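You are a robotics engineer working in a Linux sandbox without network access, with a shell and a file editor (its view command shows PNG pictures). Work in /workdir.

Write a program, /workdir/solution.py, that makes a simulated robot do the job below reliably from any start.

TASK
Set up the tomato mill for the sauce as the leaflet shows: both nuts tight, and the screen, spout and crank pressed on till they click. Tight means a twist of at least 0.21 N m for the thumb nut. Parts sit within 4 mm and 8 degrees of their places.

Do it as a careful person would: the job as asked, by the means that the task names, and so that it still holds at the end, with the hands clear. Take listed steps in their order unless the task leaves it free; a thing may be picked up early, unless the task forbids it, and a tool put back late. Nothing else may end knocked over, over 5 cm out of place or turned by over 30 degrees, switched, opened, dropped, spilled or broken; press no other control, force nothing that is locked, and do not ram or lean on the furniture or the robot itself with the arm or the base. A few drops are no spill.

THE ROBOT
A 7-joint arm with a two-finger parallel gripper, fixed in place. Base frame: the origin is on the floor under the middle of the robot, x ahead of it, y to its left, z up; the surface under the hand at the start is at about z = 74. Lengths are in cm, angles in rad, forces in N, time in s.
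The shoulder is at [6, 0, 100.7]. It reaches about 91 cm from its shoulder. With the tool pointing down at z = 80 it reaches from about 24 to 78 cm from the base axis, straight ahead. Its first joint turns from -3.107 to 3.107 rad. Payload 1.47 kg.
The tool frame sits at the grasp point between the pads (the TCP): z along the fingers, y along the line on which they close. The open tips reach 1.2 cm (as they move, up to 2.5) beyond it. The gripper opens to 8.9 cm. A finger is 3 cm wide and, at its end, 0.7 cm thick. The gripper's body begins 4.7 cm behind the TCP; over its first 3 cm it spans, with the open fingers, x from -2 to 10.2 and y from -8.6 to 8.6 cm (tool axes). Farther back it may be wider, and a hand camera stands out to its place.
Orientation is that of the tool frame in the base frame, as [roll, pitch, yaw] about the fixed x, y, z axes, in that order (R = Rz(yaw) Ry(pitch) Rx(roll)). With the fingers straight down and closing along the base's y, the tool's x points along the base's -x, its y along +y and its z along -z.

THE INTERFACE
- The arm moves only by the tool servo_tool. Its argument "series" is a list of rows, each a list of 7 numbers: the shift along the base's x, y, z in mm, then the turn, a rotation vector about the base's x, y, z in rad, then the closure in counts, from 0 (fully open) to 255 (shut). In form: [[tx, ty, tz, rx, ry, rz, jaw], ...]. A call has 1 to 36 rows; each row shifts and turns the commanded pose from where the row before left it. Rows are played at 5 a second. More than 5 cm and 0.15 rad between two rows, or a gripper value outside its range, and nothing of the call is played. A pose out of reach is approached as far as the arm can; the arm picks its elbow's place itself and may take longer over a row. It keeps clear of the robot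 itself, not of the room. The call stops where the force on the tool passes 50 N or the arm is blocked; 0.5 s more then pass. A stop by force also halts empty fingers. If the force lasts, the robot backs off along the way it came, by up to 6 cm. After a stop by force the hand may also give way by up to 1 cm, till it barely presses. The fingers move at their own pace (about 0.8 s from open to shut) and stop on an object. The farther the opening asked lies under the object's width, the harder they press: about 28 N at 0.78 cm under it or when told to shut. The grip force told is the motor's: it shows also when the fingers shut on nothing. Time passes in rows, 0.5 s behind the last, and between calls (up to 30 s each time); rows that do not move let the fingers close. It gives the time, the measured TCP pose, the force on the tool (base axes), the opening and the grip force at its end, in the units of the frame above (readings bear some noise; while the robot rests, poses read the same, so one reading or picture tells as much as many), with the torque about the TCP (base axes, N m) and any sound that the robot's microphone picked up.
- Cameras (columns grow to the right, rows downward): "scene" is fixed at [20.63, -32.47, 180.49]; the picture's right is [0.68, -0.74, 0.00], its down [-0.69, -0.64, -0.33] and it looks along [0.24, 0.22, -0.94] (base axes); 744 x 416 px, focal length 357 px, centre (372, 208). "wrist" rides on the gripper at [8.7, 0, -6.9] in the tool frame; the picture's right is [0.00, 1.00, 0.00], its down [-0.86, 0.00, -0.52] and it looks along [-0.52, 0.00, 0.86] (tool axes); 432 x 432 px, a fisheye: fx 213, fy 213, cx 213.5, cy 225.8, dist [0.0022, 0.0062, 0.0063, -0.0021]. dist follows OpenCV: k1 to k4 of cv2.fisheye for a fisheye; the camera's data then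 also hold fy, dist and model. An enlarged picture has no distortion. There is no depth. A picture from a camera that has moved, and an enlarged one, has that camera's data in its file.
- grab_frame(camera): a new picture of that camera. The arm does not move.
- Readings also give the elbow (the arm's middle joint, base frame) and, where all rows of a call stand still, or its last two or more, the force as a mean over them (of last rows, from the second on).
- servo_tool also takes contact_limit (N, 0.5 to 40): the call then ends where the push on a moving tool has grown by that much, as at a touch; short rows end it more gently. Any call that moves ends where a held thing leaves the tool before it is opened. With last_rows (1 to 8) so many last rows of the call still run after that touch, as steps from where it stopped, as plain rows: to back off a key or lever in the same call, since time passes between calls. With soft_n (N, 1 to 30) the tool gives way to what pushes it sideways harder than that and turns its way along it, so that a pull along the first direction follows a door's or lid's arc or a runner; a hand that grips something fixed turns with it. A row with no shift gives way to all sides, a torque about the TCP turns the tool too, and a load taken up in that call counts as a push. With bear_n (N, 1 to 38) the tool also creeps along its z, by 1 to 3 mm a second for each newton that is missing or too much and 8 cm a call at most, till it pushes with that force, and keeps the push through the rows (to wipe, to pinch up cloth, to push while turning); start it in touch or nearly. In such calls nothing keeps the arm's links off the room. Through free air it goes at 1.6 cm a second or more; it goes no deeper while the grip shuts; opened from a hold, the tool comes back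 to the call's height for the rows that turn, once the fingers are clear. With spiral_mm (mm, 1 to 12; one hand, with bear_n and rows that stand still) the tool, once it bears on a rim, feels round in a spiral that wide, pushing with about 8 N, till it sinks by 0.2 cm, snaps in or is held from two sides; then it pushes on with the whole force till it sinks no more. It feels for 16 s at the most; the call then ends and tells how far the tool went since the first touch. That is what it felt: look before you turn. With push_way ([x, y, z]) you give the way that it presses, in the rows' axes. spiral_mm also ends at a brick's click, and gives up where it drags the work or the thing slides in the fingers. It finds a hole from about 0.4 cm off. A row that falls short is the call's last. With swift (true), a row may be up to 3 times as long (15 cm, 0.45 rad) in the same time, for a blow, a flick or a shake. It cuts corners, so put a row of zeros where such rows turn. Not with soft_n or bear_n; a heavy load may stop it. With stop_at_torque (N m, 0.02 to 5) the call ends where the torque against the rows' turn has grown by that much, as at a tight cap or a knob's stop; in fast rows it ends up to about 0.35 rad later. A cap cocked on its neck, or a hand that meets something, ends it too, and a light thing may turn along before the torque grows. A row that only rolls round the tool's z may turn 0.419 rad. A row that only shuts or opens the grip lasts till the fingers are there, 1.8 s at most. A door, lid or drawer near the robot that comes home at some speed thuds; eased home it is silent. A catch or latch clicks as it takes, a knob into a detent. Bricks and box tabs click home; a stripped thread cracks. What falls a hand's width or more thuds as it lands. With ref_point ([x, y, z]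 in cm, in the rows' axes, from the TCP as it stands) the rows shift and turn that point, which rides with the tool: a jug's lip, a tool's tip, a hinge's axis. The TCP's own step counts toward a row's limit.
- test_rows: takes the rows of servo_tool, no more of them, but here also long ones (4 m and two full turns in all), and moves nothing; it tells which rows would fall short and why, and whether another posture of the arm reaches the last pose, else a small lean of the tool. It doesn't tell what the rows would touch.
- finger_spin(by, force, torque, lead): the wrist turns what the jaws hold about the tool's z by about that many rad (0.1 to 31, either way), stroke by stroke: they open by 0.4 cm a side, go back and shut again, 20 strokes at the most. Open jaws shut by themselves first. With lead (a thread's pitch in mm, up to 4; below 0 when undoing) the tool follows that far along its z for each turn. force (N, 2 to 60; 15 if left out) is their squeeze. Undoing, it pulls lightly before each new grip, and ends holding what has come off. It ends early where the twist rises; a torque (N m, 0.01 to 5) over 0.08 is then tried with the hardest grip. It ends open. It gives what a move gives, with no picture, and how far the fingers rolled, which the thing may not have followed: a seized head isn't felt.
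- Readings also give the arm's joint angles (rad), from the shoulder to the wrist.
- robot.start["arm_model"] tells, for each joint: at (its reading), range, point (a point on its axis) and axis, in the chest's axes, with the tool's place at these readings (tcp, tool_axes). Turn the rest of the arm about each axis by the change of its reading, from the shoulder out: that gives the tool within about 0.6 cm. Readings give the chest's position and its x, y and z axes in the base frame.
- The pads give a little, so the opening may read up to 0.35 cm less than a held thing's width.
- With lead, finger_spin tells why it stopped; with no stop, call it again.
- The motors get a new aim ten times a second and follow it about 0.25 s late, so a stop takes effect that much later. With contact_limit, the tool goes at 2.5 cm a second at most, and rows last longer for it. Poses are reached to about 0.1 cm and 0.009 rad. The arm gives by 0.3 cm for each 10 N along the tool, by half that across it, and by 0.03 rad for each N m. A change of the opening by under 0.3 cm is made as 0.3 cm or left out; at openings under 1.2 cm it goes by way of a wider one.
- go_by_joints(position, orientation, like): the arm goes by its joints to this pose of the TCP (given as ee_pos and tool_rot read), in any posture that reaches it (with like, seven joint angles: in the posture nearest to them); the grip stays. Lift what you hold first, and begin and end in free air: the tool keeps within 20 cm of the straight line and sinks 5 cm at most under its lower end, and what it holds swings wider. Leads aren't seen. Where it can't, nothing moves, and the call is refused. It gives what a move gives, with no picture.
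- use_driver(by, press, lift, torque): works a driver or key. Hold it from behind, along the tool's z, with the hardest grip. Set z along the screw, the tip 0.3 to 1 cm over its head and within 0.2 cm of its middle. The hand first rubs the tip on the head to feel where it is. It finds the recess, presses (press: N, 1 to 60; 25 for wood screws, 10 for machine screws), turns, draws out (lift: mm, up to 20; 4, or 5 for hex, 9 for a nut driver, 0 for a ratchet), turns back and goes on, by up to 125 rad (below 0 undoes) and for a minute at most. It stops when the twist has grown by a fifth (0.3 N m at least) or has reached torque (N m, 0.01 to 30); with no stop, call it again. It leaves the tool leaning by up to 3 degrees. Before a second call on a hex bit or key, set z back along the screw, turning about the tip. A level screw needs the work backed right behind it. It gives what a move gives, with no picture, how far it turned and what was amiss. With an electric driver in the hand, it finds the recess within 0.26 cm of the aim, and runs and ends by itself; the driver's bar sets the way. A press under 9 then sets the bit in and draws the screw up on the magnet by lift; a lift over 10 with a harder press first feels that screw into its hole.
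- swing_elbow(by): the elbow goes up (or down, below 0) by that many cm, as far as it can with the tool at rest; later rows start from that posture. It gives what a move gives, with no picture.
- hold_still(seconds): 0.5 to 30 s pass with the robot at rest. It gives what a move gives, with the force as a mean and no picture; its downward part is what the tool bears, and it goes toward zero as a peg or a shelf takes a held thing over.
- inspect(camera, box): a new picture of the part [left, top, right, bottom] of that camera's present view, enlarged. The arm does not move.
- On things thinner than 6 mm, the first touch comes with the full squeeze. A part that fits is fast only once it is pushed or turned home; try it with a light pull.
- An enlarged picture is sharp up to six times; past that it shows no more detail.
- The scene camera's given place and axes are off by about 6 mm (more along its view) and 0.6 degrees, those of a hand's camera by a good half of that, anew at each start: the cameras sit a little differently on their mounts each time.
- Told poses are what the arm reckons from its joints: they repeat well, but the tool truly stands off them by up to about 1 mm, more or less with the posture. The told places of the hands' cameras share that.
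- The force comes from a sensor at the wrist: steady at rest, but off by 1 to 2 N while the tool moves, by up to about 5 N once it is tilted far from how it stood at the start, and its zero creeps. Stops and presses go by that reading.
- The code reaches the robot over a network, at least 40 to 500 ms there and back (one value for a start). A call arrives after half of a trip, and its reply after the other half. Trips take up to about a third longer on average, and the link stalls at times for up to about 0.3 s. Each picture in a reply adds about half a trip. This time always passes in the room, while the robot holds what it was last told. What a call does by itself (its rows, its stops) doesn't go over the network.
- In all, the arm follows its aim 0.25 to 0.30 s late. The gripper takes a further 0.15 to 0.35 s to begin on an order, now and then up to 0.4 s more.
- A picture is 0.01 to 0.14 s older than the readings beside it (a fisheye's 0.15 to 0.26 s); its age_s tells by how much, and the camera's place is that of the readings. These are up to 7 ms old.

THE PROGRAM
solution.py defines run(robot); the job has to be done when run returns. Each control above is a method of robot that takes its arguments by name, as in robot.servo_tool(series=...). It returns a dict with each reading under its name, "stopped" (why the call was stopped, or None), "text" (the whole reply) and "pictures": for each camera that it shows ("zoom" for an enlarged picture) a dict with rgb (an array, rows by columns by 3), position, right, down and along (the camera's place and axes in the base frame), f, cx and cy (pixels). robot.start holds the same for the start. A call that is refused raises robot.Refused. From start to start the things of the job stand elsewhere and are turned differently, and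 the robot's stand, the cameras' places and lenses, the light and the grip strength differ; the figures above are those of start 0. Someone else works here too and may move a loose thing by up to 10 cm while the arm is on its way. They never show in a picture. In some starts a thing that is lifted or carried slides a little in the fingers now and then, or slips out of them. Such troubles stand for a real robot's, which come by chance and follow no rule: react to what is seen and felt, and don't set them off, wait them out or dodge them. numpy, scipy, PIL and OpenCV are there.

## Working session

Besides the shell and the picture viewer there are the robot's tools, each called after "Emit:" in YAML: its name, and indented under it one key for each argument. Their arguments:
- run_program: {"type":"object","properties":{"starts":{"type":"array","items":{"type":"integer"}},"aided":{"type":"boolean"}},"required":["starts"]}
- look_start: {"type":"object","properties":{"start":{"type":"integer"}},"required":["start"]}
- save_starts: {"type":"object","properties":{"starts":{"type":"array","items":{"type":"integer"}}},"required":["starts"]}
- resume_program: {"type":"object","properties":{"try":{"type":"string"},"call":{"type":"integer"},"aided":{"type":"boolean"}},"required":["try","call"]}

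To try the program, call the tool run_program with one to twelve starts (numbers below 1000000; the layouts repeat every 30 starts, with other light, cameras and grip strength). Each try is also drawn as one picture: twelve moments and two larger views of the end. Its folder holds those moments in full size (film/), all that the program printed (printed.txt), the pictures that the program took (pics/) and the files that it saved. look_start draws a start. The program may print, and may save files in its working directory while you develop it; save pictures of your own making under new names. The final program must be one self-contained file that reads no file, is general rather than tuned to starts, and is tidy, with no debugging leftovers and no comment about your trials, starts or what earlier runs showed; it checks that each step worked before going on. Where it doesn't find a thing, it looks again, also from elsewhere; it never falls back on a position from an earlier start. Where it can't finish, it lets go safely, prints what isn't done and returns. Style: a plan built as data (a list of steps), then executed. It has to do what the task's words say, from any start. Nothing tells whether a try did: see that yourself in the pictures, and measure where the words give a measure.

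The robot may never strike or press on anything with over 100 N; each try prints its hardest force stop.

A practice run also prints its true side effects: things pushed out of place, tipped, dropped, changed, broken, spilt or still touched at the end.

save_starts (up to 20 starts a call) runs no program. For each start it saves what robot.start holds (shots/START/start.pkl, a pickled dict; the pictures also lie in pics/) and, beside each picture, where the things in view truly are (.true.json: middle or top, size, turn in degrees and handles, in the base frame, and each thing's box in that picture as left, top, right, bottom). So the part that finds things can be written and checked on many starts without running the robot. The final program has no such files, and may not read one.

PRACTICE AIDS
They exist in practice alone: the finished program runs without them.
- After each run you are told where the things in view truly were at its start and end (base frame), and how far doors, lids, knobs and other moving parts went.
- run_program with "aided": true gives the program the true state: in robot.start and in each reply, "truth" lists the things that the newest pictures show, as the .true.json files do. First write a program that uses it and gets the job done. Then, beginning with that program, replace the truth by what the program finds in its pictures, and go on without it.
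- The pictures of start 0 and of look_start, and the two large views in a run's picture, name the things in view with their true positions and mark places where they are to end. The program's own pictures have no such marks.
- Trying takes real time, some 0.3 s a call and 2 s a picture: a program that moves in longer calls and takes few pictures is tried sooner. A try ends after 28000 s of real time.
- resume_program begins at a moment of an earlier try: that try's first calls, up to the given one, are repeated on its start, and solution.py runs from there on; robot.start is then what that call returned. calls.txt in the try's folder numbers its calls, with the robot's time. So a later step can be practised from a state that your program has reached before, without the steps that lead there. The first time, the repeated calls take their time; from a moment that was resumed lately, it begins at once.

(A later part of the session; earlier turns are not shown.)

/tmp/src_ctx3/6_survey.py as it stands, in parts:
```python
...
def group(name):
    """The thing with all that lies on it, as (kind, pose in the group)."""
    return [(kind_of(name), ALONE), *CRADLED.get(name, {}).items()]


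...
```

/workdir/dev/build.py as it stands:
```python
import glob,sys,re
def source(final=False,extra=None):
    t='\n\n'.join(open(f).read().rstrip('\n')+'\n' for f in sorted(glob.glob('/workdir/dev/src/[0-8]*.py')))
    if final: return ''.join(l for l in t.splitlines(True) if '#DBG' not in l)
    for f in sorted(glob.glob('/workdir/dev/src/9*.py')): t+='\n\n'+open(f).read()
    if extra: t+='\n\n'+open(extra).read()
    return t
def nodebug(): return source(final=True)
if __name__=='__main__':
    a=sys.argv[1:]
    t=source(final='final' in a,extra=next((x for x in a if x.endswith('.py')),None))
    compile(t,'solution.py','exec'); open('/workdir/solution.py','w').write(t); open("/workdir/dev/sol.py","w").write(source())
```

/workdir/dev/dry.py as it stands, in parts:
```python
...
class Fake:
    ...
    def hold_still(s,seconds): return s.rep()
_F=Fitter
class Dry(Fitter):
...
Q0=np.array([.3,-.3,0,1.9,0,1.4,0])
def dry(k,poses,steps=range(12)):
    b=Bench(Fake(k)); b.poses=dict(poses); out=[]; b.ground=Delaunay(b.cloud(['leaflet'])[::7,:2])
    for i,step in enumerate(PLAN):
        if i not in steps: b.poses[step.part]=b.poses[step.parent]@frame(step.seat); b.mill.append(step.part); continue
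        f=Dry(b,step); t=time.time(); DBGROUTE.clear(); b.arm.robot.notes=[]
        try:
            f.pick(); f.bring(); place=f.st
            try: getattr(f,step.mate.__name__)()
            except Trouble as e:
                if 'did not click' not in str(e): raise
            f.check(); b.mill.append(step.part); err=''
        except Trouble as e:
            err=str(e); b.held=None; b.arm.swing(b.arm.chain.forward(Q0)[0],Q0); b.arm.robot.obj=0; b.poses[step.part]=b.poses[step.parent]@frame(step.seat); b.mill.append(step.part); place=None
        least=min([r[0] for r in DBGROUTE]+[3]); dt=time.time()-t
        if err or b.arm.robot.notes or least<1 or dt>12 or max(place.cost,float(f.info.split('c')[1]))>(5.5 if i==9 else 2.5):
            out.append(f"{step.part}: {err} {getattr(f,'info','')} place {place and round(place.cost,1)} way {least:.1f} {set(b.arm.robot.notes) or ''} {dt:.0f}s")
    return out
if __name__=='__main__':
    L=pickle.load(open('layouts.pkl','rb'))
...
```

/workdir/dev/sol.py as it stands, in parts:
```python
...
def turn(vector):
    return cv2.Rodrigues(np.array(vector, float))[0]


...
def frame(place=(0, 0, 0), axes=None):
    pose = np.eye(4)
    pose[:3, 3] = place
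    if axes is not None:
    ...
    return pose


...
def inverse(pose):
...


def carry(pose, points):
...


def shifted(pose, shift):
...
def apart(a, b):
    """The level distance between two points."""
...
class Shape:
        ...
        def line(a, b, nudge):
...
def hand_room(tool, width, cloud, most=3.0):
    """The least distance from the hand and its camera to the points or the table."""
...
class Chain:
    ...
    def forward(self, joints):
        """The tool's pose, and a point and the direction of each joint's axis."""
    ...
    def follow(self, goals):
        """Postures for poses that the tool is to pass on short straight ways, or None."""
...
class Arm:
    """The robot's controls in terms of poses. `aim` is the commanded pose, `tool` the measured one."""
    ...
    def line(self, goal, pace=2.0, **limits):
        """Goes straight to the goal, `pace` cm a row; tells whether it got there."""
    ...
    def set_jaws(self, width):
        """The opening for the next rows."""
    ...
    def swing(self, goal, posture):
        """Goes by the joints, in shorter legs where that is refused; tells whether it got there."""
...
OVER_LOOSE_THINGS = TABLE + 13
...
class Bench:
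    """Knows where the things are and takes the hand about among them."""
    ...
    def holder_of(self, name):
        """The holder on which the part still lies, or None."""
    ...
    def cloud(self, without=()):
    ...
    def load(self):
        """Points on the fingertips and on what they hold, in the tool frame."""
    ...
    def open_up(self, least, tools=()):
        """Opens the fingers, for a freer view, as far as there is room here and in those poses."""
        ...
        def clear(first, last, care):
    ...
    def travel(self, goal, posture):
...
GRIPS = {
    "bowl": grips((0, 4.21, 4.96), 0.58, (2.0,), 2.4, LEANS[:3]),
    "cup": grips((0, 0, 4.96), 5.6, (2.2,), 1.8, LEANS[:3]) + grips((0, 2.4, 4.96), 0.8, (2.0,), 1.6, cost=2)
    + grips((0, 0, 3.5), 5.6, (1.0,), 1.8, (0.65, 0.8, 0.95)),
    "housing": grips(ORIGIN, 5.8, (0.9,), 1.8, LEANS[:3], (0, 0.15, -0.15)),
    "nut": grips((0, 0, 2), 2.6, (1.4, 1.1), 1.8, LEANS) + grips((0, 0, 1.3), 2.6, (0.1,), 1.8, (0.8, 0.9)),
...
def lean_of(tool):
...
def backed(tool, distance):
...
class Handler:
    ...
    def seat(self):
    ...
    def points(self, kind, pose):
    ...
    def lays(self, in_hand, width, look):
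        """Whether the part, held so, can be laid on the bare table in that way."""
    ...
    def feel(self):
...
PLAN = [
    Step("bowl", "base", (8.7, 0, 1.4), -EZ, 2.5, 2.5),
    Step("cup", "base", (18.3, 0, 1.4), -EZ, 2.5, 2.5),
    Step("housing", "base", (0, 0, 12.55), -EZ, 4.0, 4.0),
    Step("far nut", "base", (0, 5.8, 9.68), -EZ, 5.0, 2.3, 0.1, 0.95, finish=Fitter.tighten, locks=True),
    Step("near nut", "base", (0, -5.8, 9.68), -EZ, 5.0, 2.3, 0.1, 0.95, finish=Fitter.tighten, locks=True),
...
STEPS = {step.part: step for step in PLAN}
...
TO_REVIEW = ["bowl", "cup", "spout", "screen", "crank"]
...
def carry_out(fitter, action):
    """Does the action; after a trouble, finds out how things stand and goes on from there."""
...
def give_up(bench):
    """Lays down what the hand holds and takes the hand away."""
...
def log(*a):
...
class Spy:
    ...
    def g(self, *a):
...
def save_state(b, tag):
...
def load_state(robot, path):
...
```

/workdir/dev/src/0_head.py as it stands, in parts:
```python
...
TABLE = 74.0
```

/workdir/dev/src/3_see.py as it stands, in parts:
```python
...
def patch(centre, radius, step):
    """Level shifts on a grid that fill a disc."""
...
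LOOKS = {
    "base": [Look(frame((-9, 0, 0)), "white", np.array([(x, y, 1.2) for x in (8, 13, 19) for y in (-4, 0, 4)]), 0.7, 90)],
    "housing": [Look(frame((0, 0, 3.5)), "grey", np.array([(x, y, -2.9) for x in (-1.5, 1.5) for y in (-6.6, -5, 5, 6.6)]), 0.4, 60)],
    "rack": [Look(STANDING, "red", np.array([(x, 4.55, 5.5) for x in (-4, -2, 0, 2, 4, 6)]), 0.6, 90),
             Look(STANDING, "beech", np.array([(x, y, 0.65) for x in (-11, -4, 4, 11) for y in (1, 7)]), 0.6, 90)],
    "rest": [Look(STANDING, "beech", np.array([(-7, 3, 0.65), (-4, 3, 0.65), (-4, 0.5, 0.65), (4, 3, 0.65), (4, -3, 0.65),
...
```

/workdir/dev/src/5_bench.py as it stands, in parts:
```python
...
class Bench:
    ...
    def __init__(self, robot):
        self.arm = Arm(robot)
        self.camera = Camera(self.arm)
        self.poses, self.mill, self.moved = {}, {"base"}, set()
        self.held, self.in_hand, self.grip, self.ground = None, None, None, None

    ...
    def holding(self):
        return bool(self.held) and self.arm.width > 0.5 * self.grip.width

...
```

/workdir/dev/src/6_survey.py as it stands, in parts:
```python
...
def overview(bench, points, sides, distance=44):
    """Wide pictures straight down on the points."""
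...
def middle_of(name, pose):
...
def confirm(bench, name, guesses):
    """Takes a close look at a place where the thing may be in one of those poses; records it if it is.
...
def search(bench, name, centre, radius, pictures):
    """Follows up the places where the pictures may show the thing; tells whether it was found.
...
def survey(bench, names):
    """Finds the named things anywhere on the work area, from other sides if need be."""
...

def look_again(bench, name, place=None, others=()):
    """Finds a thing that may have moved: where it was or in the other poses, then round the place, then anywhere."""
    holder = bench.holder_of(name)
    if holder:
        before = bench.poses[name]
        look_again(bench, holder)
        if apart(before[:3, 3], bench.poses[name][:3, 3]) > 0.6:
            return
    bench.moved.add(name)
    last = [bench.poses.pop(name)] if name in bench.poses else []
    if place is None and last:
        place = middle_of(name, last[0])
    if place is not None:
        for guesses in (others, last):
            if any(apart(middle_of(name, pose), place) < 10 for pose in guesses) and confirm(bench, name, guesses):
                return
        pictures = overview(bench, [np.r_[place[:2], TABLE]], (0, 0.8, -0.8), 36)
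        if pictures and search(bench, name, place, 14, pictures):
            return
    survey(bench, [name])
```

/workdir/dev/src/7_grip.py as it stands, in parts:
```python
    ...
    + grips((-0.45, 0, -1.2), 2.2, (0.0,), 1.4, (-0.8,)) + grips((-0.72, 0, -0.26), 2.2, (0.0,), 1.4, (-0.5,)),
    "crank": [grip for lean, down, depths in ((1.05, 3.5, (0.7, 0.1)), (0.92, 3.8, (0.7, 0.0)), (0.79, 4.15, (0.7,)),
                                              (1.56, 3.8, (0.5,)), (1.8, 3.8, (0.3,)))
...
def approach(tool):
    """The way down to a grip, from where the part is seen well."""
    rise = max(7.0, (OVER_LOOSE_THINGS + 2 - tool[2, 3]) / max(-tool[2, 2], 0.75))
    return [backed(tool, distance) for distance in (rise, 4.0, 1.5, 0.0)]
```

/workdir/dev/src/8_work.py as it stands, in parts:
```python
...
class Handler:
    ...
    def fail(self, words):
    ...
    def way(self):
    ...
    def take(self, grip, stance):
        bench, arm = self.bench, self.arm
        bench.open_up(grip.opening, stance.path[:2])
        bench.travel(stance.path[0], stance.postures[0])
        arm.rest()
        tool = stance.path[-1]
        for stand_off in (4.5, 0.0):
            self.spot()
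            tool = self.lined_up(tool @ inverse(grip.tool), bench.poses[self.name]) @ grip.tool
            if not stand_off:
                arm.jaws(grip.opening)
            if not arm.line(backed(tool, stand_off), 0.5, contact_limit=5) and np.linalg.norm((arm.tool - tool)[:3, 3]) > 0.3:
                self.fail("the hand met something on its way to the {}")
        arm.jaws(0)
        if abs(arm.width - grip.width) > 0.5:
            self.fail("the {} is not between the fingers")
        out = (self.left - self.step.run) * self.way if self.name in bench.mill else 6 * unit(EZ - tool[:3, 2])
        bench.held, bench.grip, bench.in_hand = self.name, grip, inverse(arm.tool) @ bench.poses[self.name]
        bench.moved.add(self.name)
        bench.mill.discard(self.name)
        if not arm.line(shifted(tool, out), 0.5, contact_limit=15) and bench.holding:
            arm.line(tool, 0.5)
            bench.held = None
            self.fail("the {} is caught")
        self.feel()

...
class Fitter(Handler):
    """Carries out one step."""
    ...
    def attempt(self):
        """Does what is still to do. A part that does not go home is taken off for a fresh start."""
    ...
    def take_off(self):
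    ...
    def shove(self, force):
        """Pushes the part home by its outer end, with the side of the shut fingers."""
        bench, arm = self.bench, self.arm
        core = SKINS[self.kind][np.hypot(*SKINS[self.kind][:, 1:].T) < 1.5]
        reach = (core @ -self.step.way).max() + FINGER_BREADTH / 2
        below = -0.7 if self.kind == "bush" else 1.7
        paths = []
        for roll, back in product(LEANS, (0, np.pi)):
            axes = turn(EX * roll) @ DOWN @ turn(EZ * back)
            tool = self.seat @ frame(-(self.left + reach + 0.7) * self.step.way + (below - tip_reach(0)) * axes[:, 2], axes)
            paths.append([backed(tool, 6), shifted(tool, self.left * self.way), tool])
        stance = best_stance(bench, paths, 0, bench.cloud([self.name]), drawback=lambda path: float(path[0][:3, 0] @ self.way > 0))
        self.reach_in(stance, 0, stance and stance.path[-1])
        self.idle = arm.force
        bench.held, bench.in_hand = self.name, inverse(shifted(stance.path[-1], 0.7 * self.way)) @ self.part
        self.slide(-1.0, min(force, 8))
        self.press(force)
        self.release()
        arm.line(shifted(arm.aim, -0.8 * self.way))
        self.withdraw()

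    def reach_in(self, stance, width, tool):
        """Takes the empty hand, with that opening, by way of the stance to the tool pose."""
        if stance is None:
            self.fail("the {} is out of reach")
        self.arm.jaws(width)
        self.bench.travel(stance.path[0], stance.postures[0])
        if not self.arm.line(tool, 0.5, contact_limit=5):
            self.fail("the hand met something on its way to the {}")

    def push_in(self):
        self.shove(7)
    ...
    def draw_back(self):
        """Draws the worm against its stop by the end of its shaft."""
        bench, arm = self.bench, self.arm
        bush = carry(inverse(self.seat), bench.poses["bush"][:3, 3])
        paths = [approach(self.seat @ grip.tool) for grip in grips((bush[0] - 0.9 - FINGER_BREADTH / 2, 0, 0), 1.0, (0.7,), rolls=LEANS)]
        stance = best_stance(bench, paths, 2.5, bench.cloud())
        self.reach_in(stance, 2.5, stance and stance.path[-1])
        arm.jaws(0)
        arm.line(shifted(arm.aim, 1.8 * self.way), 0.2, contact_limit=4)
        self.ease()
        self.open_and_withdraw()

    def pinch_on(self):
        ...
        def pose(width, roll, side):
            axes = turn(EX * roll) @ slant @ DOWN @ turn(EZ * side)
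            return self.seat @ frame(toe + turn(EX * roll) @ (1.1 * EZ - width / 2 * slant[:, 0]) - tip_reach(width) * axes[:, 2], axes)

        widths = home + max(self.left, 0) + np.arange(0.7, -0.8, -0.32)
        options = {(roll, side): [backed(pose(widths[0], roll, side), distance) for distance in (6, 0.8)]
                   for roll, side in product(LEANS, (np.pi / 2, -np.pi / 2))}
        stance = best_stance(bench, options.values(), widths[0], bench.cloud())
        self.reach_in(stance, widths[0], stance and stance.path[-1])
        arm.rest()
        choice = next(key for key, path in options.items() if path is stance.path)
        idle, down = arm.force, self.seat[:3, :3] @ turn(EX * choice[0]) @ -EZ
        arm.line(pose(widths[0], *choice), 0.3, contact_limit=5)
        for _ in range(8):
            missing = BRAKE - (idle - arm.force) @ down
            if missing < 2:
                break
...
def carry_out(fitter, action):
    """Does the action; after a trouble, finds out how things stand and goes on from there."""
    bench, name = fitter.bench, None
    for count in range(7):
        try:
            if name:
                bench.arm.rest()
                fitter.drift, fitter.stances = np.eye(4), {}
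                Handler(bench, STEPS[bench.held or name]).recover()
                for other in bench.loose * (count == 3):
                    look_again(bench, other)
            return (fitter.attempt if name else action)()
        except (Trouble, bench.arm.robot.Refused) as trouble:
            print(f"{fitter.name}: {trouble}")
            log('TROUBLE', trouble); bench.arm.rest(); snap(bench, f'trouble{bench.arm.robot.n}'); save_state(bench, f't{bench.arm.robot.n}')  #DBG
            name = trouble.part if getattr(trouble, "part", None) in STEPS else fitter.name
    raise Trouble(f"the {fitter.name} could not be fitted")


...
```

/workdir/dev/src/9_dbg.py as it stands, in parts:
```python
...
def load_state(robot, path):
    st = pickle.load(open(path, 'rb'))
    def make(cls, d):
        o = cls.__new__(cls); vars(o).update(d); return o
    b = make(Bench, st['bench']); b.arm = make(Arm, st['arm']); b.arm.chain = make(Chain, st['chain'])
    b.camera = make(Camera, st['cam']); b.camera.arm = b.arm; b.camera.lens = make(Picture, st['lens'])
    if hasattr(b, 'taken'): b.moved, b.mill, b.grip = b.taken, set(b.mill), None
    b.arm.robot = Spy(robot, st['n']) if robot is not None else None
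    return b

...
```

```bash
cd /workdir/dev; python3 - <<'E'
p='src/6_survey.py'; t=open(p).read()
a=t.index("def look_again")
t=t[:a]+'''def look_again(bench, name, place=None, others=()):
    """Finds a thing that may have moved: where it was or in the other poses, then round the place, then anywhere."""
    holder, last = bench.holder_of(name), bench.poses.get(name)
    if holder:
        look_again(bench, holder)
        if last is None or apart(last[:3, 3], bench.poses[name][:3, 3]) > 0.6:
            return
    bench.moved.add(name)
    for member in (name, *(part for part, _ in bench.group(name)[1:])):
        bench.poses.pop(member, None)
    if last is not None:
        place = middle_of(name, last) if place is None else place
        for guesses in (others, [last]):
            if any(apart(middle_of(name, pose), place) < 10 for pose in guesses) and confirm(bench, name, guesses):
                return
        pictures = overview(bench, [np.r_[place[:2], TABLE]], (0, 0.8, -0.8), 36)
        if pictures and search(bench, name, place, 14, pictures):
            return
    survey(bench, [name])
'''
open(p,'w').write(t)
p='src/8_work.py'; t=open(p).read()
t=t.replace("self.reach_in(stance, 0, stance and stance.path[-1])","self.reach_in(stance, 0)").replace("self.reach_in(stance, 2.5, stance and stance.path[-1])","self.reach_in(stance, 2.5)").replace("self.reach_in(stance, widths[0], stance and stance.path[-1])","self.reach_in(stance, widths[0])")
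t=t.replace('''    def reach_in(self, stance, width, tool):
        """Takes the empty hand, with that opening, by way of the stance to the tool pose."""''','''    def reach_in(self, stance, width):
        """Takes the empty hand, with that opening, into the stance."""''').replace("if not self.arm.line(tool, 0.5, contact_limit=5):\n            self.fail(\"the hand met something on its way to the {}\")\n\n    def push_in","if not self.arm.line(stance.path[-1], 0.5, contact_limit=5):\n            self.fail(\"the hand met something on its way to the {}\")\n\n    def push_in")
t=t.replace('''                for other in bench.loose * (count == 3):
                    look_again(bench, other)
''','''            if count == 3:
                for other in bench.loose:
                    look_again(bench, other)
''')
open(p,'w').write(t)
p='dry.py'; t=open(p).read()
a=t.index("_F=Fitter"); b=t.index("Q0=")
t=t[:a]+'''def patch_(cls):
    def deco(f):
        old=getattr(cls,f.__name__); setattr(cls,f.__name__,lambda s,*a,**k: f(s,old,*a,**k))
    return deco
INFO={}
@patch_(Handler)
def spot(s,old): pass
@patch_(Handler)
def measure_held(s,old): return 0
@patch_(Handler)
def take(s,old,g,st):
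    INFO['pick']=f'lean {lean_of(st.path[-1]):.2f} c{st.cost:.1f}'; s.arm.robot.obj=0; s.arm.robot.grab=g.width; old(s,g,st)
@patch_(Arm)
def jaws(s,old,w):
    s.robot.obj=getattr(s.robot,'grab',0) if w==0 else 0
    if w==0: s.robot.grab=0
    old(s,w)
@patch_(Handler)
def lay_down(s,old,suits):
    old(s,suits); s.arm.robot.notes.append(f"parked {s.name} {carry(inverse(s.bench.poses['base']),s.bench.poses[s.name][:3,3])[:2].round()}")
@patch_(Handler)
def placing(s,old,*a):
    s.st=old(s,*a); return s.st
@patch_(Fitter)
def measure_mill(s,old): pass
@patch_(Fitter)
def slide(s,old,d,f): return old(s,max(d,0),f)
@patch_(Fitter)
def press(s,old,f):
    if f>10: s.arm.clicks+=1
@patch_(Fitter)
def pinch_on(s,old): old(s); s.arm.clicks+=1
@patch_(Fitter)
def draw_tight(s,old,m): return True
@patch_(Fitter)
def check(s,old): s.bench.open_up(s.arm.width)
Arm.strokes=lambda s,*a: False
'''+t[b:]
a=t.index("        if i not in steps"); b=t.index("if __name__")
t=t[:a]+'''        if i not in steps: b.poses[step.part]=b.poses[step.parent]@frame(step.seat); b.mill.add(step.part); b.moved.add(step.part); continue
        f=Fitter(b,step); t=time.time(); DBGROUTE.clear(); b.arm.robot.notes=[]; INFO['pick']='c0'
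        try:
            f.attempt(); err=''; place=f.st
            if EXTRA and step.way[0]:
                if step.part=='crank': f.take_off(); b.poses['crank']=f.seat; b.mill.add('crank')
                elif step.part!='worm': b.poses[step.part]=shifted(f.seat,-.5*f.way); step.finish(f)
        except Trouble as e:
            err=str(e); b.held=None; b.arm.swing(b.arm.chain.forward(Q0)[0],Q0); b.arm.robot.obj=0; b.poses[step.part]=b.poses[step.parent]@frame(step.seat); b.mill.add(step.part); place=None
        least=min([r[0] for r in DBGROUTE]+[3]); dt=time.time()-t
        if err or b.arm.robot.notes or least<1 or dt>12 or max(place.cost,float(INFO['pick'].split('c')[1]))>(5.5 if i==9 else 2.5):
            out.append(f"{step.part}: {err} {INFO['pick']} place {place and round(place.cost,1)} way {least:.1f} {set(b.arm.robot.notes) or ''} {dt:.0f}s")
    return out
EXTRA='EXTRA' in os.environ
'''+t[b:]
open(p,'w').write(t)
E
python3 build.py; ./dryall "range(30)" | sed -E "s/lean //; s/place //; s/way 1.0//" | cut -c1-200
```

```text
0 16s crank: no grip on the crank is in reach 0.64 c2.9 None   1s
1 18s crank: the crank did not go home 0.92 c4.7 None  {'parked crank [-16.  -2.]'} 2s
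2 18s crank: the crank did not go home 0.92 c4.7 None  {'parked crank [-13.  -8.]'} 2s
3 27s crank: the crank did not go home 0.92 c4.7 None way 0.4 {'parked pusher [-23.  -4.]', 'parked crank [-17.  -5.]'} 5s
4 34s near nut:  0.20 c1.8 1.2   13s | crank: the crank did not go home lean 0.92 c4.8 place None way 1.0 {'parked crank [-19.  -8.]', 'parked crank [-17.  -8.]', 'parked pusher [  9. -11.]'} 5s
5 17s crank: no grip on the crank is in reach 0.64 c2.9 None   1s
6 30s worm:  0.42 c2.6 0.9   6s | crank: the crank did not go home lean 0.92 c4.7 place None way 0.4 {'parked pusher [  8. -13.]', 'parked crank [ -3. -15.]'} 5s
7 22s crank: the crank did not go home 0.92 c4.7 None  {'parked crank [-12.  -4.]'} 2s
8 24s crank: the crank did not go home 0.92 c4.7 None  {'parked crank [-15.  -6.]'} 2s
9 24s spout:  0.36 c2.6 0.6   4s | crank: the crank did not go home lean 0.92 c4.7 place None way 0.4 {'parked crank [-14.  -9.]'} 3s
10 20s crank: no grip on the crank is in reach 0.64 c3.0 None   1s
11 24s crank: the crank did not go home 0.92 c4.7 None  {'parked crank [-24.   2.]'} 2s
12 24s crank: the crank did not go home 0.92 c4.7 None way 0.4 {'parked crank [-12.  -4.]'} 3s
13 25s crank: the crank did not go home 0.92 c4.7 None  {'parked crank [-17.  -2.]'} 2s
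14 30s crank: the crank did not go home 0.92 c4.7 None  {'parked crank [-14.  -6.]', 'parked crank [-11.  -6.]'} 2s
15 17s crank: the crank did not go home 0.92 c4.7 None  {'parked crank [-16.  -1.]'} 2s
16 18s crank: no grip on the crank is in reach 0.64 c2.9 None   1s
17 24s crank: the crank did not go home 0.92 c4.7 None  {'parked crank [ -7. -22.]', 'parked crank [-10.  -9.]'} 3s
18 27s crank: the crank did not go home 0.92 c4.7 None  {'parked crank [-8. -9.]', 'parked crank [-13. -12.]'} 3s
19 24s crank: the crank did not go home 0.92 c4.7 None  {'parked crank [-15.  -8.]', 'parked crank [-14.  -6.]'} 3s
20 29s crank: the crank did not go home 0.92 c4.7 None  {'parked crank [-10.  -9.]'} 2s
21 23s crank: the crank did not go home 0.92 c4.7 None  {'parked crank [-18.  -3.]'} 2s
22 24s crank: the crank did not go home 0.92 c4.7 None  {'parked crank [-15.  -3.]'} 2s
23 28s crank: the crank did not go home 0.92 c4.7 None way 0.4 {'parked crank [-15.   0.]'} 3s
24 24s crank: the crank did not go home 0.92 c4.7 None way 0.4 {'parked crank [-18.  -1.]'} 3s
25 19s crank: the crank did not go home 0.92 c4.7 None  {'parked crank [-15.  -9.]', 'parked crank [-15. -12.]'} 2s
26 24s bush:  0.00 c0.9 1.8  {'parked pusher [-19.  -2.]'} 2s | crank: the crank did not go home lean 0.92 c4.7 place None way 1.0 {'parked crank [-22.   1.]', 'parked pusher [-14.   6.]', 'parked cra
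27 21s crank: the crank did not go home 0.92 c4.7 None  {'parked crank [-16.  -1.]', 'parked crank [-17.  -2.]'} 3s
28 25s crank: the crank did not go home 0.92 c4.7 None  {'parked crank [  3. -15.]'} 2s
29 19s crank: no grip on the crank is in reach 0.64 c3.0 None   1s
```

```bash
cd /workdir/dev; sed -i 's/(0.79, 4.15, (0.7,))/(0.79, 4.15, (0.7, -0.1))/' src/7_grip.py; sed -i "s/^Arm.strokes=/STEPS['crank'].finish=Fitter.pinch_on\nArm.strokes=/" dry.py; python3 build.py; EXTRA=1 ./dryall "range(30)" | sed -E "s/lean //; s/place //; s/way 1.0//; s/'parked crank [^']*',? ?//g" | grep -E ": [a-z]+ [a-z]|unreach|j7" | cut -c1-220
```

```text
0 18s crank: no grip on the crank is in reach 0.64 c2.9 None   1s
5 17s crank: no grip on the crank is in reach 0.64 c2.9 None   1s
10 17s crank: no grip on the crank is in reach 0.64 c3.0 None   1s
16 16s crank: no grip on the crank is in reach 0.64 c2.9 None   1s
29 17s crank: no grip on the crank is in reach 0.64 c3.0 None   1s
```

```bash
cd /workdir/dev; cat > t9.py <<'E'
exec(open('/workdir/dev/dry.py').read().split("if __name__")[0])
L=pickle.load(open('layouts.pkl','rb'))
for k in (0,10):
    b=Bench(Fake(k)); b.poses=dict(L[k])
    for step in PLAN[:10]: b.poses[step.part]=b.poses[step.parent]@frame(step.seat); b.mill.add(step.part); b.moved.add(step.part)
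    f=Fitter(b,PLAN[9]); cloud=b.cloud()
    for g in GRIPS['crank']:
        T=f.seat@g.tool
        if lean_of(T)>1.1: continue
        print(k,f'{lean_of(T):.2f}',T[:3,3],'lays',f.lays(inverse(g.tool),g.opening,LOOKS['crank'][0]),[ (b.arm.chain.follow([backed(T,d)]) is not None) for d in (0,3,4.5,6,7)],[round(hand_room(backed(T,d),g.opening,cloud),2) for d in (0,4,7)])
E
python3 t9.py
```

```text
0 1.05 [48.99 14.   83.93] lays False [True, True, True, False, False] [np.float64(0.34), np.float64(0.98), 3.0]
0 1.05 [48.99 14.   83.93] lays False [False, False, True, True, True] [np.float64(0.34), np.float64(0.98), 3.0]
0 1.05 [48.49 13.87 84.22] lays True [True, True, True, False, False] [np.float64(0.34), np.float64(1.42), 3.0]
0 1.05 [48.49 13.87 84.22] lays True [False, True, True, True, False] [np.float64(0.34), np.float64(1.42), 3.0]
0 0.92 [49.11 14.04 83.82] lays False [True, True, True, False, False] [np.float64(0.33), np.float64(0.6), 3.0]
0 0.92 [49.11 14.04 83.82] lays False [False, True, True, False, True] [np.float64(0.33), np.float64(0.6), 3.0]
0 0.92 [48.57 13.89 84.24] lays True [True, True, False, False, False] [np.float64(0.33), np.float64(1.05), 3.0]
0 0.92 [48.57 13.89 84.24] lays True [True, True, True, True, True] [np.float64(0.33), np.float64(1.05), 3.0]
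0 0.79 [49.26 14.08 83.64] lays False [True, True, True, True, True] [np.float64(0.25), np.float64(0.34), np.float64(2.45)]
0 0.79 [49.26 14.08 83.64] lays False [True, True, True, True, True] [np.float64(0.25), np.float64(0.34), np.float64(2.45)]
0 0.79 [48.71 13.93 84.2 ] lays False [True, True, True, True, False] [np.float64(0.25), np.float64(0.65), 3.0]
0 0.79 [48.71 13.93 84.2 ] lays True [True, True, True, True, True] [np.float64(0.25), np.float64(0.65), 3.0]
10 1.05 [48.38 13.75 83.93] lays False [True, True, True, False, False] [np.float64(0.34), np.float64(0.98), 3.0]
10 1.05 [48.38 13.75 83.93] lays False [False, False, True, True, False] [np.float64(0.34), np.float64(0.98), 3.0]
10 1.05 [47.87 13.61 84.22] lays True [True, True, False, False, False] [np.float64(0.34), np.float64(1.42), 3.0]
10 1.05 [47.87 13.61 84.22] lays True [False, True, True, False, False] [np.float64(0.34), np.float64(1.42), 3.0]
10 0.92 [48.5  13.78 83.82] lays False [True, True, False, False, False] [np.float64(0.33), np.float64(0.6), 3.0]
10 0.92 [48.5  13.78 83.82] lays False [True, True, True, False, True] [np.float64(0.33), np.float64(0.6), 3.0]
10 0.92 [47.96 13.63 84.24] lays True [True, True, False, False, False] [np.float64(0.33), np.float64(1.05), 3.0]
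10 0.92 [47.96 13.63 84.24] lays True [True, True, True, True, True] [np.float64(0.33), np.float64(1.05), 3.0]
10 0.79 [48.64 13.83 83.64] lays False [True, True, True, True, False] [np.float64(0.25), np.float64(0.34), np.float64(2.45)]
10 0.79 [48.64 13.83 83.64] lays False [True, True, True, True, True] [np.float64(0.25), np.float64(0.34), np.float64(2.45)]
10 0.79 [48.1  13.67 84.2 ] lays False [True, True, True, False, False] [np.float64(0.25), np.float64(0.65), 3.0]
10 0.79 [48.1  13.67 84.2 ] lays True [True, True, True, True, True] [np.float64(0.25), np.float64(0.65), 3.0]
```

```bash
cd /workdir/dev; python3 - <<'E'
p='src/7_grip.py'; t=open(p).read()
t=t.replace('''    rise = max(7.0, (OVER_LOOSE_THINGS + 2 - tool[2, 3]) / max(-tool[2, 2], 0.75))
    return [backed(tool, distance) for distance in (rise, 4.0, 1.5, 0.0)]''','''    rise = (OVER_LOOSE_THINGS + 2 - tool[2, 3]) / max(-tool[2, 2], 0.75)
    return [backed(tool, distance) for distance in (rise if rise > 7 else 4.5, 4.0, 1.5, 0.0)]''')
open(p,'w').write(t)
E
python3 build.py; EXTRA=1 ./dryall "[0,5,10,16,29,1]" | sed -E "s/lean //; s/place //; s/way 1.0//" | cut -c1-220
cat > x4.py <<'E'
RNG = np.random.default_rng(SEED)
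_bring = Fitter.bring; DROPPED = set()
def bring(self):
    b, arm = self.bench, self.arm
    if self.name in DROP and self.name not in DROPPED:
        DROPPED.add(self.name)
        cloud = b.cloud([self.name]); tree = cKDTree(cloud[:, :2])
        places = [p for p in patch(arm.chain.shoulder, 62, 2.0) if b.ground.find_simplex(p[:2]) >= 0 and apart(p, arm.chain.shoulder) > 36]
        places.sort(key=lambda p: -min(tree.query(p[:2])[0], 12) + RNG.uniform(0, 1.5))
        for p in places[:40]:
            mid = middle_of(self.name, self.part); low = self.points(self.kind, self.part)[:, 2].min()
            tilt = turn(RNG.normal(size=3) * TILT)
            tool = frame(mid, tilt) @ frame(-mid) @ arm.tool
            tool = shifted(tool, np.r_[(p - mid)[:2], TABLE + RNG.uniform(13, 18) - low])
            post = arm.chain.follow([tool])
            if post: break
        b.travel(tool, post[0]); a = RNG.uniform(0, 6.3); v = np.array([np.cos(a), np.sin(a), 0])
        arm.line(shifted(arm.aim, -5 * v)); arm.set_jaws(arm.width + 2); arm.line(shifted(arm.aim, 8 * v), 2.0); arm.jaws(0); arm.robot.hold_still(seconds=3)
        arm.robot.grab_frame(camera='scene')
        log('DROPPED', self.name, p[:2], [(t['centre'], t['tilt']) for t in arm.robot.truth if self.kind in t['name'] and 'rest' not in t['name']])
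        self.feel()
    _bring(self)
Fitter.bring = bring
E
cat > x5.py <<'E'
def run(robot):
    b = load_state(robot, STATE); fitters = {}
    try:
        for i, step in list(enumerate(PLAN))[FIRST:LAST]:
            save_state(b, i); log('== step', step.part)
            f = fitters[step.part] = Fitter(b, step)
            carry_out(f, f.attempt)
        if LAST == 12:
            save_state(b, 12); log('== review')
            for name in TO_REVIEW:
                f = fitters.get(name) or Fitter(b, STEPS[name]); f.tight = True
                carry_out(f, f.review)
        log('ALL DONE')
    except Trouble as t:
        give_up(b); print(t)
E
cat > mk <<'E'
#!/bin/bash
# mk RUN STATE LAST "python settings" [patch files...]
cd /workdir/dev; r=$1; s=$2; l=$3; c=$4; shift 4
{ echo "STATE='/workdir/runs/$r/state_$s.pkl'; FIRST=${s%%[a-z]*}; LAST=$l; $c"; cat "$@" /dev/null x5.py; } > /tmp/xx.py; python3 build.py /tmp/xx.py; grep "== state $s at" ../runs/$r/log.txt
E
chmod +x mk; sed -i 's/PARKED|/PARKED|DROPPED|/' sumry; ./mk 033_start8 0 12 "SEED=1; TILT=0.05; DROP=set(STEPS)" x4.py
```

```text
0 20s crank: there is no clear way for the hand 1.05 c5.7 None  {'parked crank [-17.  -3.]', 'unreach'} 3s
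1 20s crank:  0.79 c4.3 4.9  {'parked crank [-18.  -3.]'} 2s
5 19s crank:  0.92 c4.7 3.8  {'parked crank [-23.   2.]'} 2s
10 18s crank:  0.92 c5.8 3.8  {'parked crank [-19.   5.]'} 2s
16 17s crank:  0.92 c5.8 3.8  {'parked crank [-23.   3.]'} 2s
29 19s crank:  0.92 c4.7 3.8  {'parked crank [-24.  -0.]'} 2s
== state 0 at call 62
```

Emit:
resume_program:
  try: "033_start8"
  call: 62
  aided: true

```text
start 8: the program crashed; ended at 192 s after 18 calls; force stops 0; side effects: none; picture: runs/034_start8/film.png
truly, at the start (base frame, cm): mill housing middle [24.4, 60.9, 78.3], turned 5.0 degrees; mill worm middle [75.7, 32.4, 79.0], turned 23.0 degrees; spacer bush middle [5.9, 43.6, 77.0], turned -74.0 degrees; hopper middle [69.0, 9.7, 77.7], turned -30.0 degrees; tomato pusher middle [30.2, 34.1, 79.4], turned -94.0 degrees; pulp bowl middle [53.5, 21.4, 76.5], turned -36.0 degrees; skin cup middle [39.4, 24.4, 76.5], turned -178.0 degrees; thumb nut middle [42.1, 17.6, 75.0], turned -25.0 degrees; thumb nut middle [36.6, 32.6, 75.0], turned 59.0 degrees; cone screen middle [67.3, 27.4, 79.1], turned 124.0 degrees; skin spout middle [77.7, 21.4, 79.0], turned 139.0 degrees; mill crank middle [1.9, 51.2, 77.1], turned 29.0 degrees; leaflet middle [58.4, 69.8, 87.3], turned -33.0 degrees
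truly, at the end (base frame, cm): mill housing middle [24.4, 60.9, 78.3], turned 5.0 degrees; mill worm middle [75.7, 32.4, 79.0], turned 23.0 degrees; spacer bush middle [5.9, 43.6, 77.0], turned -74.0 degrees; hopper middle [69.0, 9.7, 77.7], turned -30.0 degrees; tomato pusher middle [30.2, 34.1, 79.4], turned -94.0 degrees; pulp bowl middle [54.1, 15.6, 76.5], turned -32.0 degrees; skin cup middle [39.4, 24.4, 76.5], turned -178.0 degrees; thumb nut middle [42.1, 17.6, 75.0], turned -25.0 degrees; thumb nut middle [36.6, 32.6, 75.0], turned 59.0 degrees; cone screen middle [67.3, 27.4, 79.1], turned 124.0 degrees; skin spout middle [77.7, 21.4, 79.0], turned 139.0 degrees; mill crank middle [1.9, 51.2, 77.1], turned 29.0 degrees; drying rack middle [73.9, 28.2, 76.3], turned -30.0 degrees; cooking grate middle [87.8, 1.3, 75.3], turned -20.0 degrees
bowl: the bowl has slipped out of the fingers
Traceback (most recent call last):
  File "solution.py", line 1835, in carry_out
    return (fitter.attempt if name else action)()
           ~~~~~~~~~~~~~~~~~~~~~~~~~~~~~~~~~~~~^^
  File "solution.py", line 1541, in attempt
    self.bring()
    ~~~~~~~~~~^^
  File "solution.py", line 2031, in bring
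    self.feel()
    ~~~~~~~~~^^
  File "solution.py", line 1417, in feel
    self.fail("the {} has slipped out of the fingers")
    ~~~~~~~~~^^^^^^^^^^^^^^^^^^^^^^^^^^^^^^^^^^^^^^^^^
  File "solution.py", line 1281, in fail
    raise Trouble(words.format(self.name), self.name)
<run_path>.Trouble: the bowl has slipped out of the fingers

During handling of the above exception, another exception occurred:

Traceback (most recent call last):
  File "solution.py", line 2040, in run
    carry_out(f, f.attempt)
    ~~~~~~~~~^^^^^^^^^^^^^^
  File "solution.py", line 1838, in carry_out
    log('TROUBLE', trouble); bench.arm.rest(); snap(bench, f'trouble{bench.arm.robot.n}'); save_state(bench, f't{bench.arm.robot.n}')  #DBG
                                                                                           ~~~~~~~~~~^^^^^^^^^^^^^^^^^^^^^^^^^^^^^^^^
  File "solution.py", line 1965, in save_state
    pickle.dump(st, open(f'state_{tag}.pkl', 'wb'))
    ~~~~~~~~~~~^^^^^^^^^^^^^^^^^^^^^^^^^^^^^^^^^^^^
_pickle.PicklingError: Can't pickle <class '<run_path>.Grip'>: import of module '<run_path>' failed
```

```bash
cd /workdir/dev; sed -i 's/self.held, self.in_hand, self.grip, self.ground = None, None, None, None/self.held, self.in_hand, self.held_width, self.ground = None, None, 0.0, None/; s/0.5 \* self.grip.width/0.5 * self.held_width/' src/5_bench.py; sed -i 's/bench.held, bench.grip, bench.in_hand = self.name, grip, /bench.held, bench.held_width, bench.in_hand = self.name, grip.width, /' src/8_work.py; sed -i 's/b.moved, b.mill, b.grip = b.taken, set(b.mill), None/b.moved, b.mill, b.held_width = b.taken, set(b.mill), 2.0; del b.taken/' src/9_dbg.py; ./mk 033_start8 0 12 "SEED=1; TILT=0.05; DROP=set(STEPS)" x4.py
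```

```text
== state 0 at call 62
```

Emit:
resume_program:
  try: "033_start8"
  call: 62
  aided: true

```text
start 8: the program crashed; ended at 2398 s after 3273 calls; force stops 0; side effects: mill pulp broken; picture: runs/035_start8/film.png
truly, at the start (base frame, cm): mill housing middle [24.4, 60.9, 78.3], turned 5.0 degrees; mill worm middle [75.7, 32.4, 79.0], turned 23.0 degrees; spacer bush middle [5.9, 43.6, 77.0], turned -74.0 degrees; hopper middle [69.0, 9.7, 77.7], turned -30.0 degrees; tomato pusher middle [30.2, 34.1, 79.4], turned -94.0 degrees; pulp bowl middle [53.5, 21.4, 76.5], turned -36.0 degrees; skin cup middle [39.4, 24.4, 76.5], turned -178.0 degrees; thumb nut middle [42.1, 17.6, 75.0], turned -25.0 degrees; thumb nut middle [36.6, 32.6, 75.0], turned 59.0 degrees; cone screen middle [67.3, 27.4, 79.1], turned 124.0 degrees; skin spout middle [77.7, 21.4, 79.0], turned 139.0 degrees; mill crank middle [1.9, 51.2, 77.1], turned 29.0 degrees; leaflet middle [58.4, 69.8, 87.3], turned -33.0 degrees
truly, at the end (base frame, cm): mill housing middle [24.4, 60.9, 78.3], turned 5.0 degrees; mill worm middle [75.7, 32.4, 79.0], turned 23.0 degrees; spacer bush middle [5.9, 43.6, 77.0], turned -74.0 degrees; hopper middle [69.0, 9.7, 77.7], turned -30.0 degrees; tomato pusher middle [30.2, 34.1, 79.4], turned -94.0 degrees; pulp bowl middle [43.5, -917.2, -5999.4], turned -163.0 degrees; skin cup middle [39.4, 24.4, 76.5], turned -178.0 degrees; thumb nut middle [42.1, 17.6, 75.0], turned -25.0 degrees; thumb nut middle [36.6, 32.6, 75.0], turned 59.0 degrees; cone screen middle [67.3, 27.4, 79.1], turned 124.0 degrees; skin spout middle [77.7, 21.4, 79.0], turned 139.0 degrees; mill crank middle [1.9, 51.2, 77.1], turned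 29.0 degrees; crank rest middle [3.0, 49.1, 75.2], turned -61.0 degrees
s = ' '.join(f'{x:.3f}' if isinstance(x, (float, np.floating)) else str(x) for x in a)
  File "solution.py", line 1885, in <genexpr>
    s = ' '.join(f'{x:.3f}' if isinstance(x, (float, np.floating)) else str(x) for x in a)
                                                                        ~~~^^^
    return array2string(a, max_line_width, precision, suppress_small, ' ', "")
    return _array2string(a, options, separator, prefix)
    return f(self, *args, **kwargs)
    format_function = _get_format_function(data, **options)
    return formatdict['float']()
           ~~~~~~~~~~~~~~~~~~~^^
    'float': lambda: FloatingFormat(
                     ~~~~~~~~~~~~~~^
        data, precision, floatmode, suppress, sign, legacy=legacy),
        ^^^^^^^^^^^^^^^^^^^^^^^^^^^^^^^^^^^^^^^^^^^^^^^^^^^^^^^^^^
    self.fillFormat(data)
    ~~~~~~~~~~~~~~~^^^^^^
    max_val = np.max(abs_non_zero)
    return _wrapreduction(a, np.maximum, 'max', axis, None, out,
                          keepdims=keepdims, initial=initial, where=where)
RecursionError: maximum recursion depth exceeded
```

```bash
cd /workdir/dev; ./lg ../runs/035_start8/log.txt | grep -vE "^ #[0-9]+ (servo|hold)" | head -50 | cut -c1-170; echo ...; ./lg ../runs/035_start8/log.txt | tail -8 | cut -c1-200; grep -c REFUSED ../runs/035_start8/log.txt; grep REFUSED ../runs/035_start8/log.txt | sort | uniq -c
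```

```text
== state 0 at call 62
== step bowl
 #64 go_by t166 [55.61 17.77 88.98] F [0.4 0.1 0.5] T [-0.02 0.06 0.01] w 8.88 [0.38 0.27 -0.04 1.93 0.01 0.94 -0.19] 
 fit1 bowl share 0.93 [53.48 21.39 73.97] yaw 0.2 moved [-0.07 0.05 0.02] [0.1 0.06 -0.01] n1 first 0.93
 fit2 bowl share 0.92 [53.5 21.38 73.99] yaw 0.2 moved [0.02 -0.02 0.02] [0.03 -0.11 -0.01] n1 first 0.92
 #73 go_by t182 [56.33 14.22 95.86] F [0.5 0. -1.] T [-0.06 0.04 0.] w 0.64 [0.3 0.25 -0.04 1.74 0.05 1.24 -0.29] 
DROPPED bowl [54. 18.] [([43.5, -917.2, -5999.4], 76)]
TROUBLE the bowl has slipped out of the fingers
== state t80 at call 80
 #86 go_by t204 [53.51 24.03 97.96] F [0.5 -0.9 0.1] T [0.11 0.07 0.01] w 8.88 [0.33 0.14 0.05 1.87 0.26 1.07 -1.36] 
 #89 go_by t209 [55.26 19.37 98.05] F [0.6 0.5 0.5] T [-0.07 0.12 -0.03] w 8.88 [0.54 0.13 -0.08 1.88 -0.26 1.07 1.36] 
 fit3 bowl share 0.03 [53.75 21.6 73.79] yaw 0.1 moved [0.25 0.23 -0.2] [5.95 -2.45 0.04] n1 first 0.03
 #92 go_by t214 [54.46 16.29 99.93] F [0.2 0. 0.9] T [-0.03 0.11 0.01] w 8.88 [0.36 -0.18 -0.04 2.34 -0.01 0.48 -0.] 
 #95 go_by t219 [68.2 12.7 99.31] F [0. -0.4 0.2] T [0.03 0.02 0.] w 8.88 [0.07 0.5 0.08 1.32 0.21 1.24 -1.29] 
 #98 go_by t224 [68.74 7.62 99.32] F [0.4 0.7 0.7] T [-0.09 0.07 -0.03] w 8.88 [0.23 0.49 -0.04 1.34 -0.23 1.24 1.3] 
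 fit4 bowl share 0.12 [65.34 10.74 72.73] yaw 0.4 moved [-2.17 0.65 -1.27] [9.08 16.03 -0.92] n3 first 0.12
 #101 go_by t229 [45.81 42.54 104.75] F [0.2 -0.2 0.8] T [-0.01 0.08 0.01] w 8.88 [0.85 0.13 -0. 1.75 -0.12 0.98 0.65] 
 #102 go_by t232 [9.15 51.54 107.96] F [0.2 -1.4 0.3] T [0.15 0.04 0.02] w 8.88 [1.55 -0.23 -0.04 2.15 -0.01 0.73 0.] 
 #105 go_by t236 [36.21 35.67 107.94] F [-0.1 -1. 0.4] T [0.1 0.02 0.04] w 8.88 [0.85 -0.41 0.02 2.31 0.02 0.74 -0.02] 
 #108 go_by t240 [64.21 20.14 107.89] F [0.2 -0.7 1.1] T [0.07 0.11 0.06] w 8.88 [0.43 0.1 -0.11 1.79 0.02 0.75 -0.01] 
 #111 go_by t246 [28.8 43.17 104.18] F [0.2 -0.7 0.3] T [0.07 0.03 0.01] w 8.88 [1.06 -0.18 -0.02 2.12 0.14 0.93 -0.7] 
 #112 go_by t249 [-5.31 33.82 99.28] F [0.6 0.3 -0.1] T [-0.05 0.1 0.] w 8.88 [1.76 -0.47 -0.01 2.44 0.26 1.1 -1.38] 
 #115 go_by t255 [-0.43 34.73 99.35] F [0. -0.2 0.6] T [0.01 0.02 0.] w 8.88 [1.78 -0.48 0.1 2.46 -0.21 1.1 1.33] 
 fit5 bowl share 0.08 [-2.99 31.51 73.52] yaw -1.0 moved [-0.28 -1.77 -0.48] [-20.24 4.69 -0.13] n3 first 0.08
 #118 go_by t260 [33.95 43.72 103.13] F [0. 0.2 0.] T [-0.04 0.01 -0.01] w 8.88 [1.02 0.07 -0.03 1.78 0.02 1.21 0.01] 
 #119 go_by t263 [71.3 12.67 99.27] F [0.4 -0.9 -0.7] T [0.13 0.04 0.] w 8.88 [0.09 0.64 0.03 1.11 0.23 1.32 -1.29] 
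 #122 go_by t268 [71.78 7.78 99.35] F [0.1 0.9 0.7] T [-0.12 0.04 -0.03] w 8.88 [0.23 0.62 -0.06 1.13 -0.21 1.31 1.28] 
 fit6 bowl share 0.11 [69.35 8.35 78.13] yaw -3.1 moved [-0.48 -0.83 3.82] [-22.8 16.64 0.33] n3 first 0.05
 #125 go_by t275 [40.34 27.28 99.32] F [0. -0.6 0.3] T [0.06 0. -0.01] w 8.88 [0.58 -0.18 -0.01 2.2 0.27 1.06 -1.38] 
 #128 go_by t281 [42.97 23.05 99.29] F [0.2 1.1 1.] T [-0.15 0.06 -0.04] w 8.88 [0.63 -0.19 0.04 2.2 -0.26 1.06 1.37] 
 fit7 bowl share 0.11 [42.47 25.37 76.62] yaw -0.7 moved [1.04 0.45 2.55] [4.94 -12.98 -0.14] n3 first 0.09
 #131 go_by t287 [50.95 42.43 99.3] F [0.3 -0.2 0.2] T [0.01 0.05 0.] w 8.88 [0.61 0.43 0.08 1.43 0.22 1.2 -1.31] 
 #134 go_by t293 [54. 38.48 99.36] F [0.3 0.7 1.4] T [-0.08 0.09 -0.02] w 8.88 [0.78 0.42 -0.02 1.44 -0.24 1.21 1.31] 
 fit8 bowl share 0.13 [50.59 38.97 77.97] yaw -1.1 moved [-0.8 -0.16 3.84] [-16.67 7.88 0.02] n3 first 0.05
 #137 go_by t298 [38.48 40.23 102.79] F [0.6 0. 0.2] T [-0.01 0.09 0.] w 8.88 [0.83 0.18 0.02 1.64 0.11 1.38 -0.33] 
 #138 go_by t301 [22.04 40.04 108.02] F [0.4 0.3 -0.5] T [-0.02 0.09 0.01] w 8.88 [0.8 -0.08 0.13 1.85 0.48 1.55 -1.97] 
 #141 go_by t304 [50.74 21.74 107.98] F [0.4 -0.4 0.] T [0.04 0.05 -0.02] w 8.88 [0.23 0.14 -0. 1.59 0.47 1.57 -1.92] 
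 #144 go_by t310 [64.68 50.76 99.11] F [-0.1 -0.2 1.1] T [-0.03 0.05 0.01] w 8.88 [0.71 0.72 0.01 1.16 0. 0.71 -0.] 
 fit9 bowl share 0.16 [66.96 52.85 73.25] yaw -2.9 moved [-0.57 -0.55 -0.75] [-0.59 1.95 -2.85] n3 first 0.06
 #147 go_by t315 [52.83 37.21 99.27] F [0.3 -0.1 0.1] T [0.01 0.05 0.] w 8.88 [0.58 0.35 0.01 1.54 0.26 1.17 -1.33] 
 #150 go_by t321 [55.56 32.98 99.24] F [0.6 0.6 1.1] T [-0.07 0.12 -0.02] w 8.88 [0.73 0.35 -0.07 1.56 -0.23 1.16 1.32] 
 fit10 bowl share 0.16 [53.71 35.09 72.23] yaw 0.1 moved [0.32 0.5 -1.77] [-1.74 -1.33 0.04] n3 first 0.16
 #153 go_by t327 [68.68 11.13 99.34] F [0. 0.1 0.6] T [-0.05 0.01 0.] w 8.88 [0.04 0.51 0.07 1.31 0.21 1.24 -1.29] 
 #156 go_by t333 [69.01 6.1 99.34] F [0.5 0.9 1.1] T [-0.11 0.09 -0.04] w 8.88 [0.21 0.49 -0.04 1.34 -0.23 1.24 1.31] 
 fit11 bowl share 0.10 [69.25 8.65 77.31] yaw 0.3 moved [0.42 0.18 3.14] [-1.37 -20.67 -0.01] n3 first 0.06
 #159 go_by t339 [54.46 39.88 99.37] F [0.2 -0.2 0.5] T [0. 0.02 0.] w 8.88 [0.56 0.47 0.06 1.38 0.22 1.22 -1.31] 
 #162 go_by t345 [57.25 35.68 99.31] F [0.5 0.6 1.1] T [-0.07 0.1 -0.03] w 8.88 [0.74 0.46 -0.07 1.4 -0.22 1.21 1.3] 
 fit12 bowl share 0.12 [56.96 37.71 78.15] yaw -1.6 moved [1.02 0.1 3.96] [8.46 -20.21 -0.04] n3 first 0.09
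 #165 go_by t350 [29.05 56.26 103.28] F [0.8 0.4 1.1] T [-0.04 0.16 -0.03] w 8.88 [1.34 0.47 -0.03 1.25 -0.35 1.44 1.57] 
 REFUSED go_by_joints it found no way there; nothing moved
...
 REFUSED go_by_joints it found no way there; nothing moved
 REFUSED go_by_joints it found no way there; nothing moved
 #1378 servo t2395 [-18. 43.46 99.37] F [-0.2 1. -0.5] T [-0.15 -0.02 0.03] w 8.88 
 REFUSED go_by_joints it found no way there; nothing moved
 REFUSED go_by_joints it found no way there; nothing moved
 #1379 servo t2396 [-17.99 43.46 99.38] F [0.3 0.5 -0.2] T [-0.08 0.03 0.01] w 8.88 
 REFUSED go_by_joints it found no way there; nothing moved
 REFUSED go_by_joints it found no way there; nothing moved
1955
   1955   REFUSED go_by_joints it found no way there; nothing moved
```

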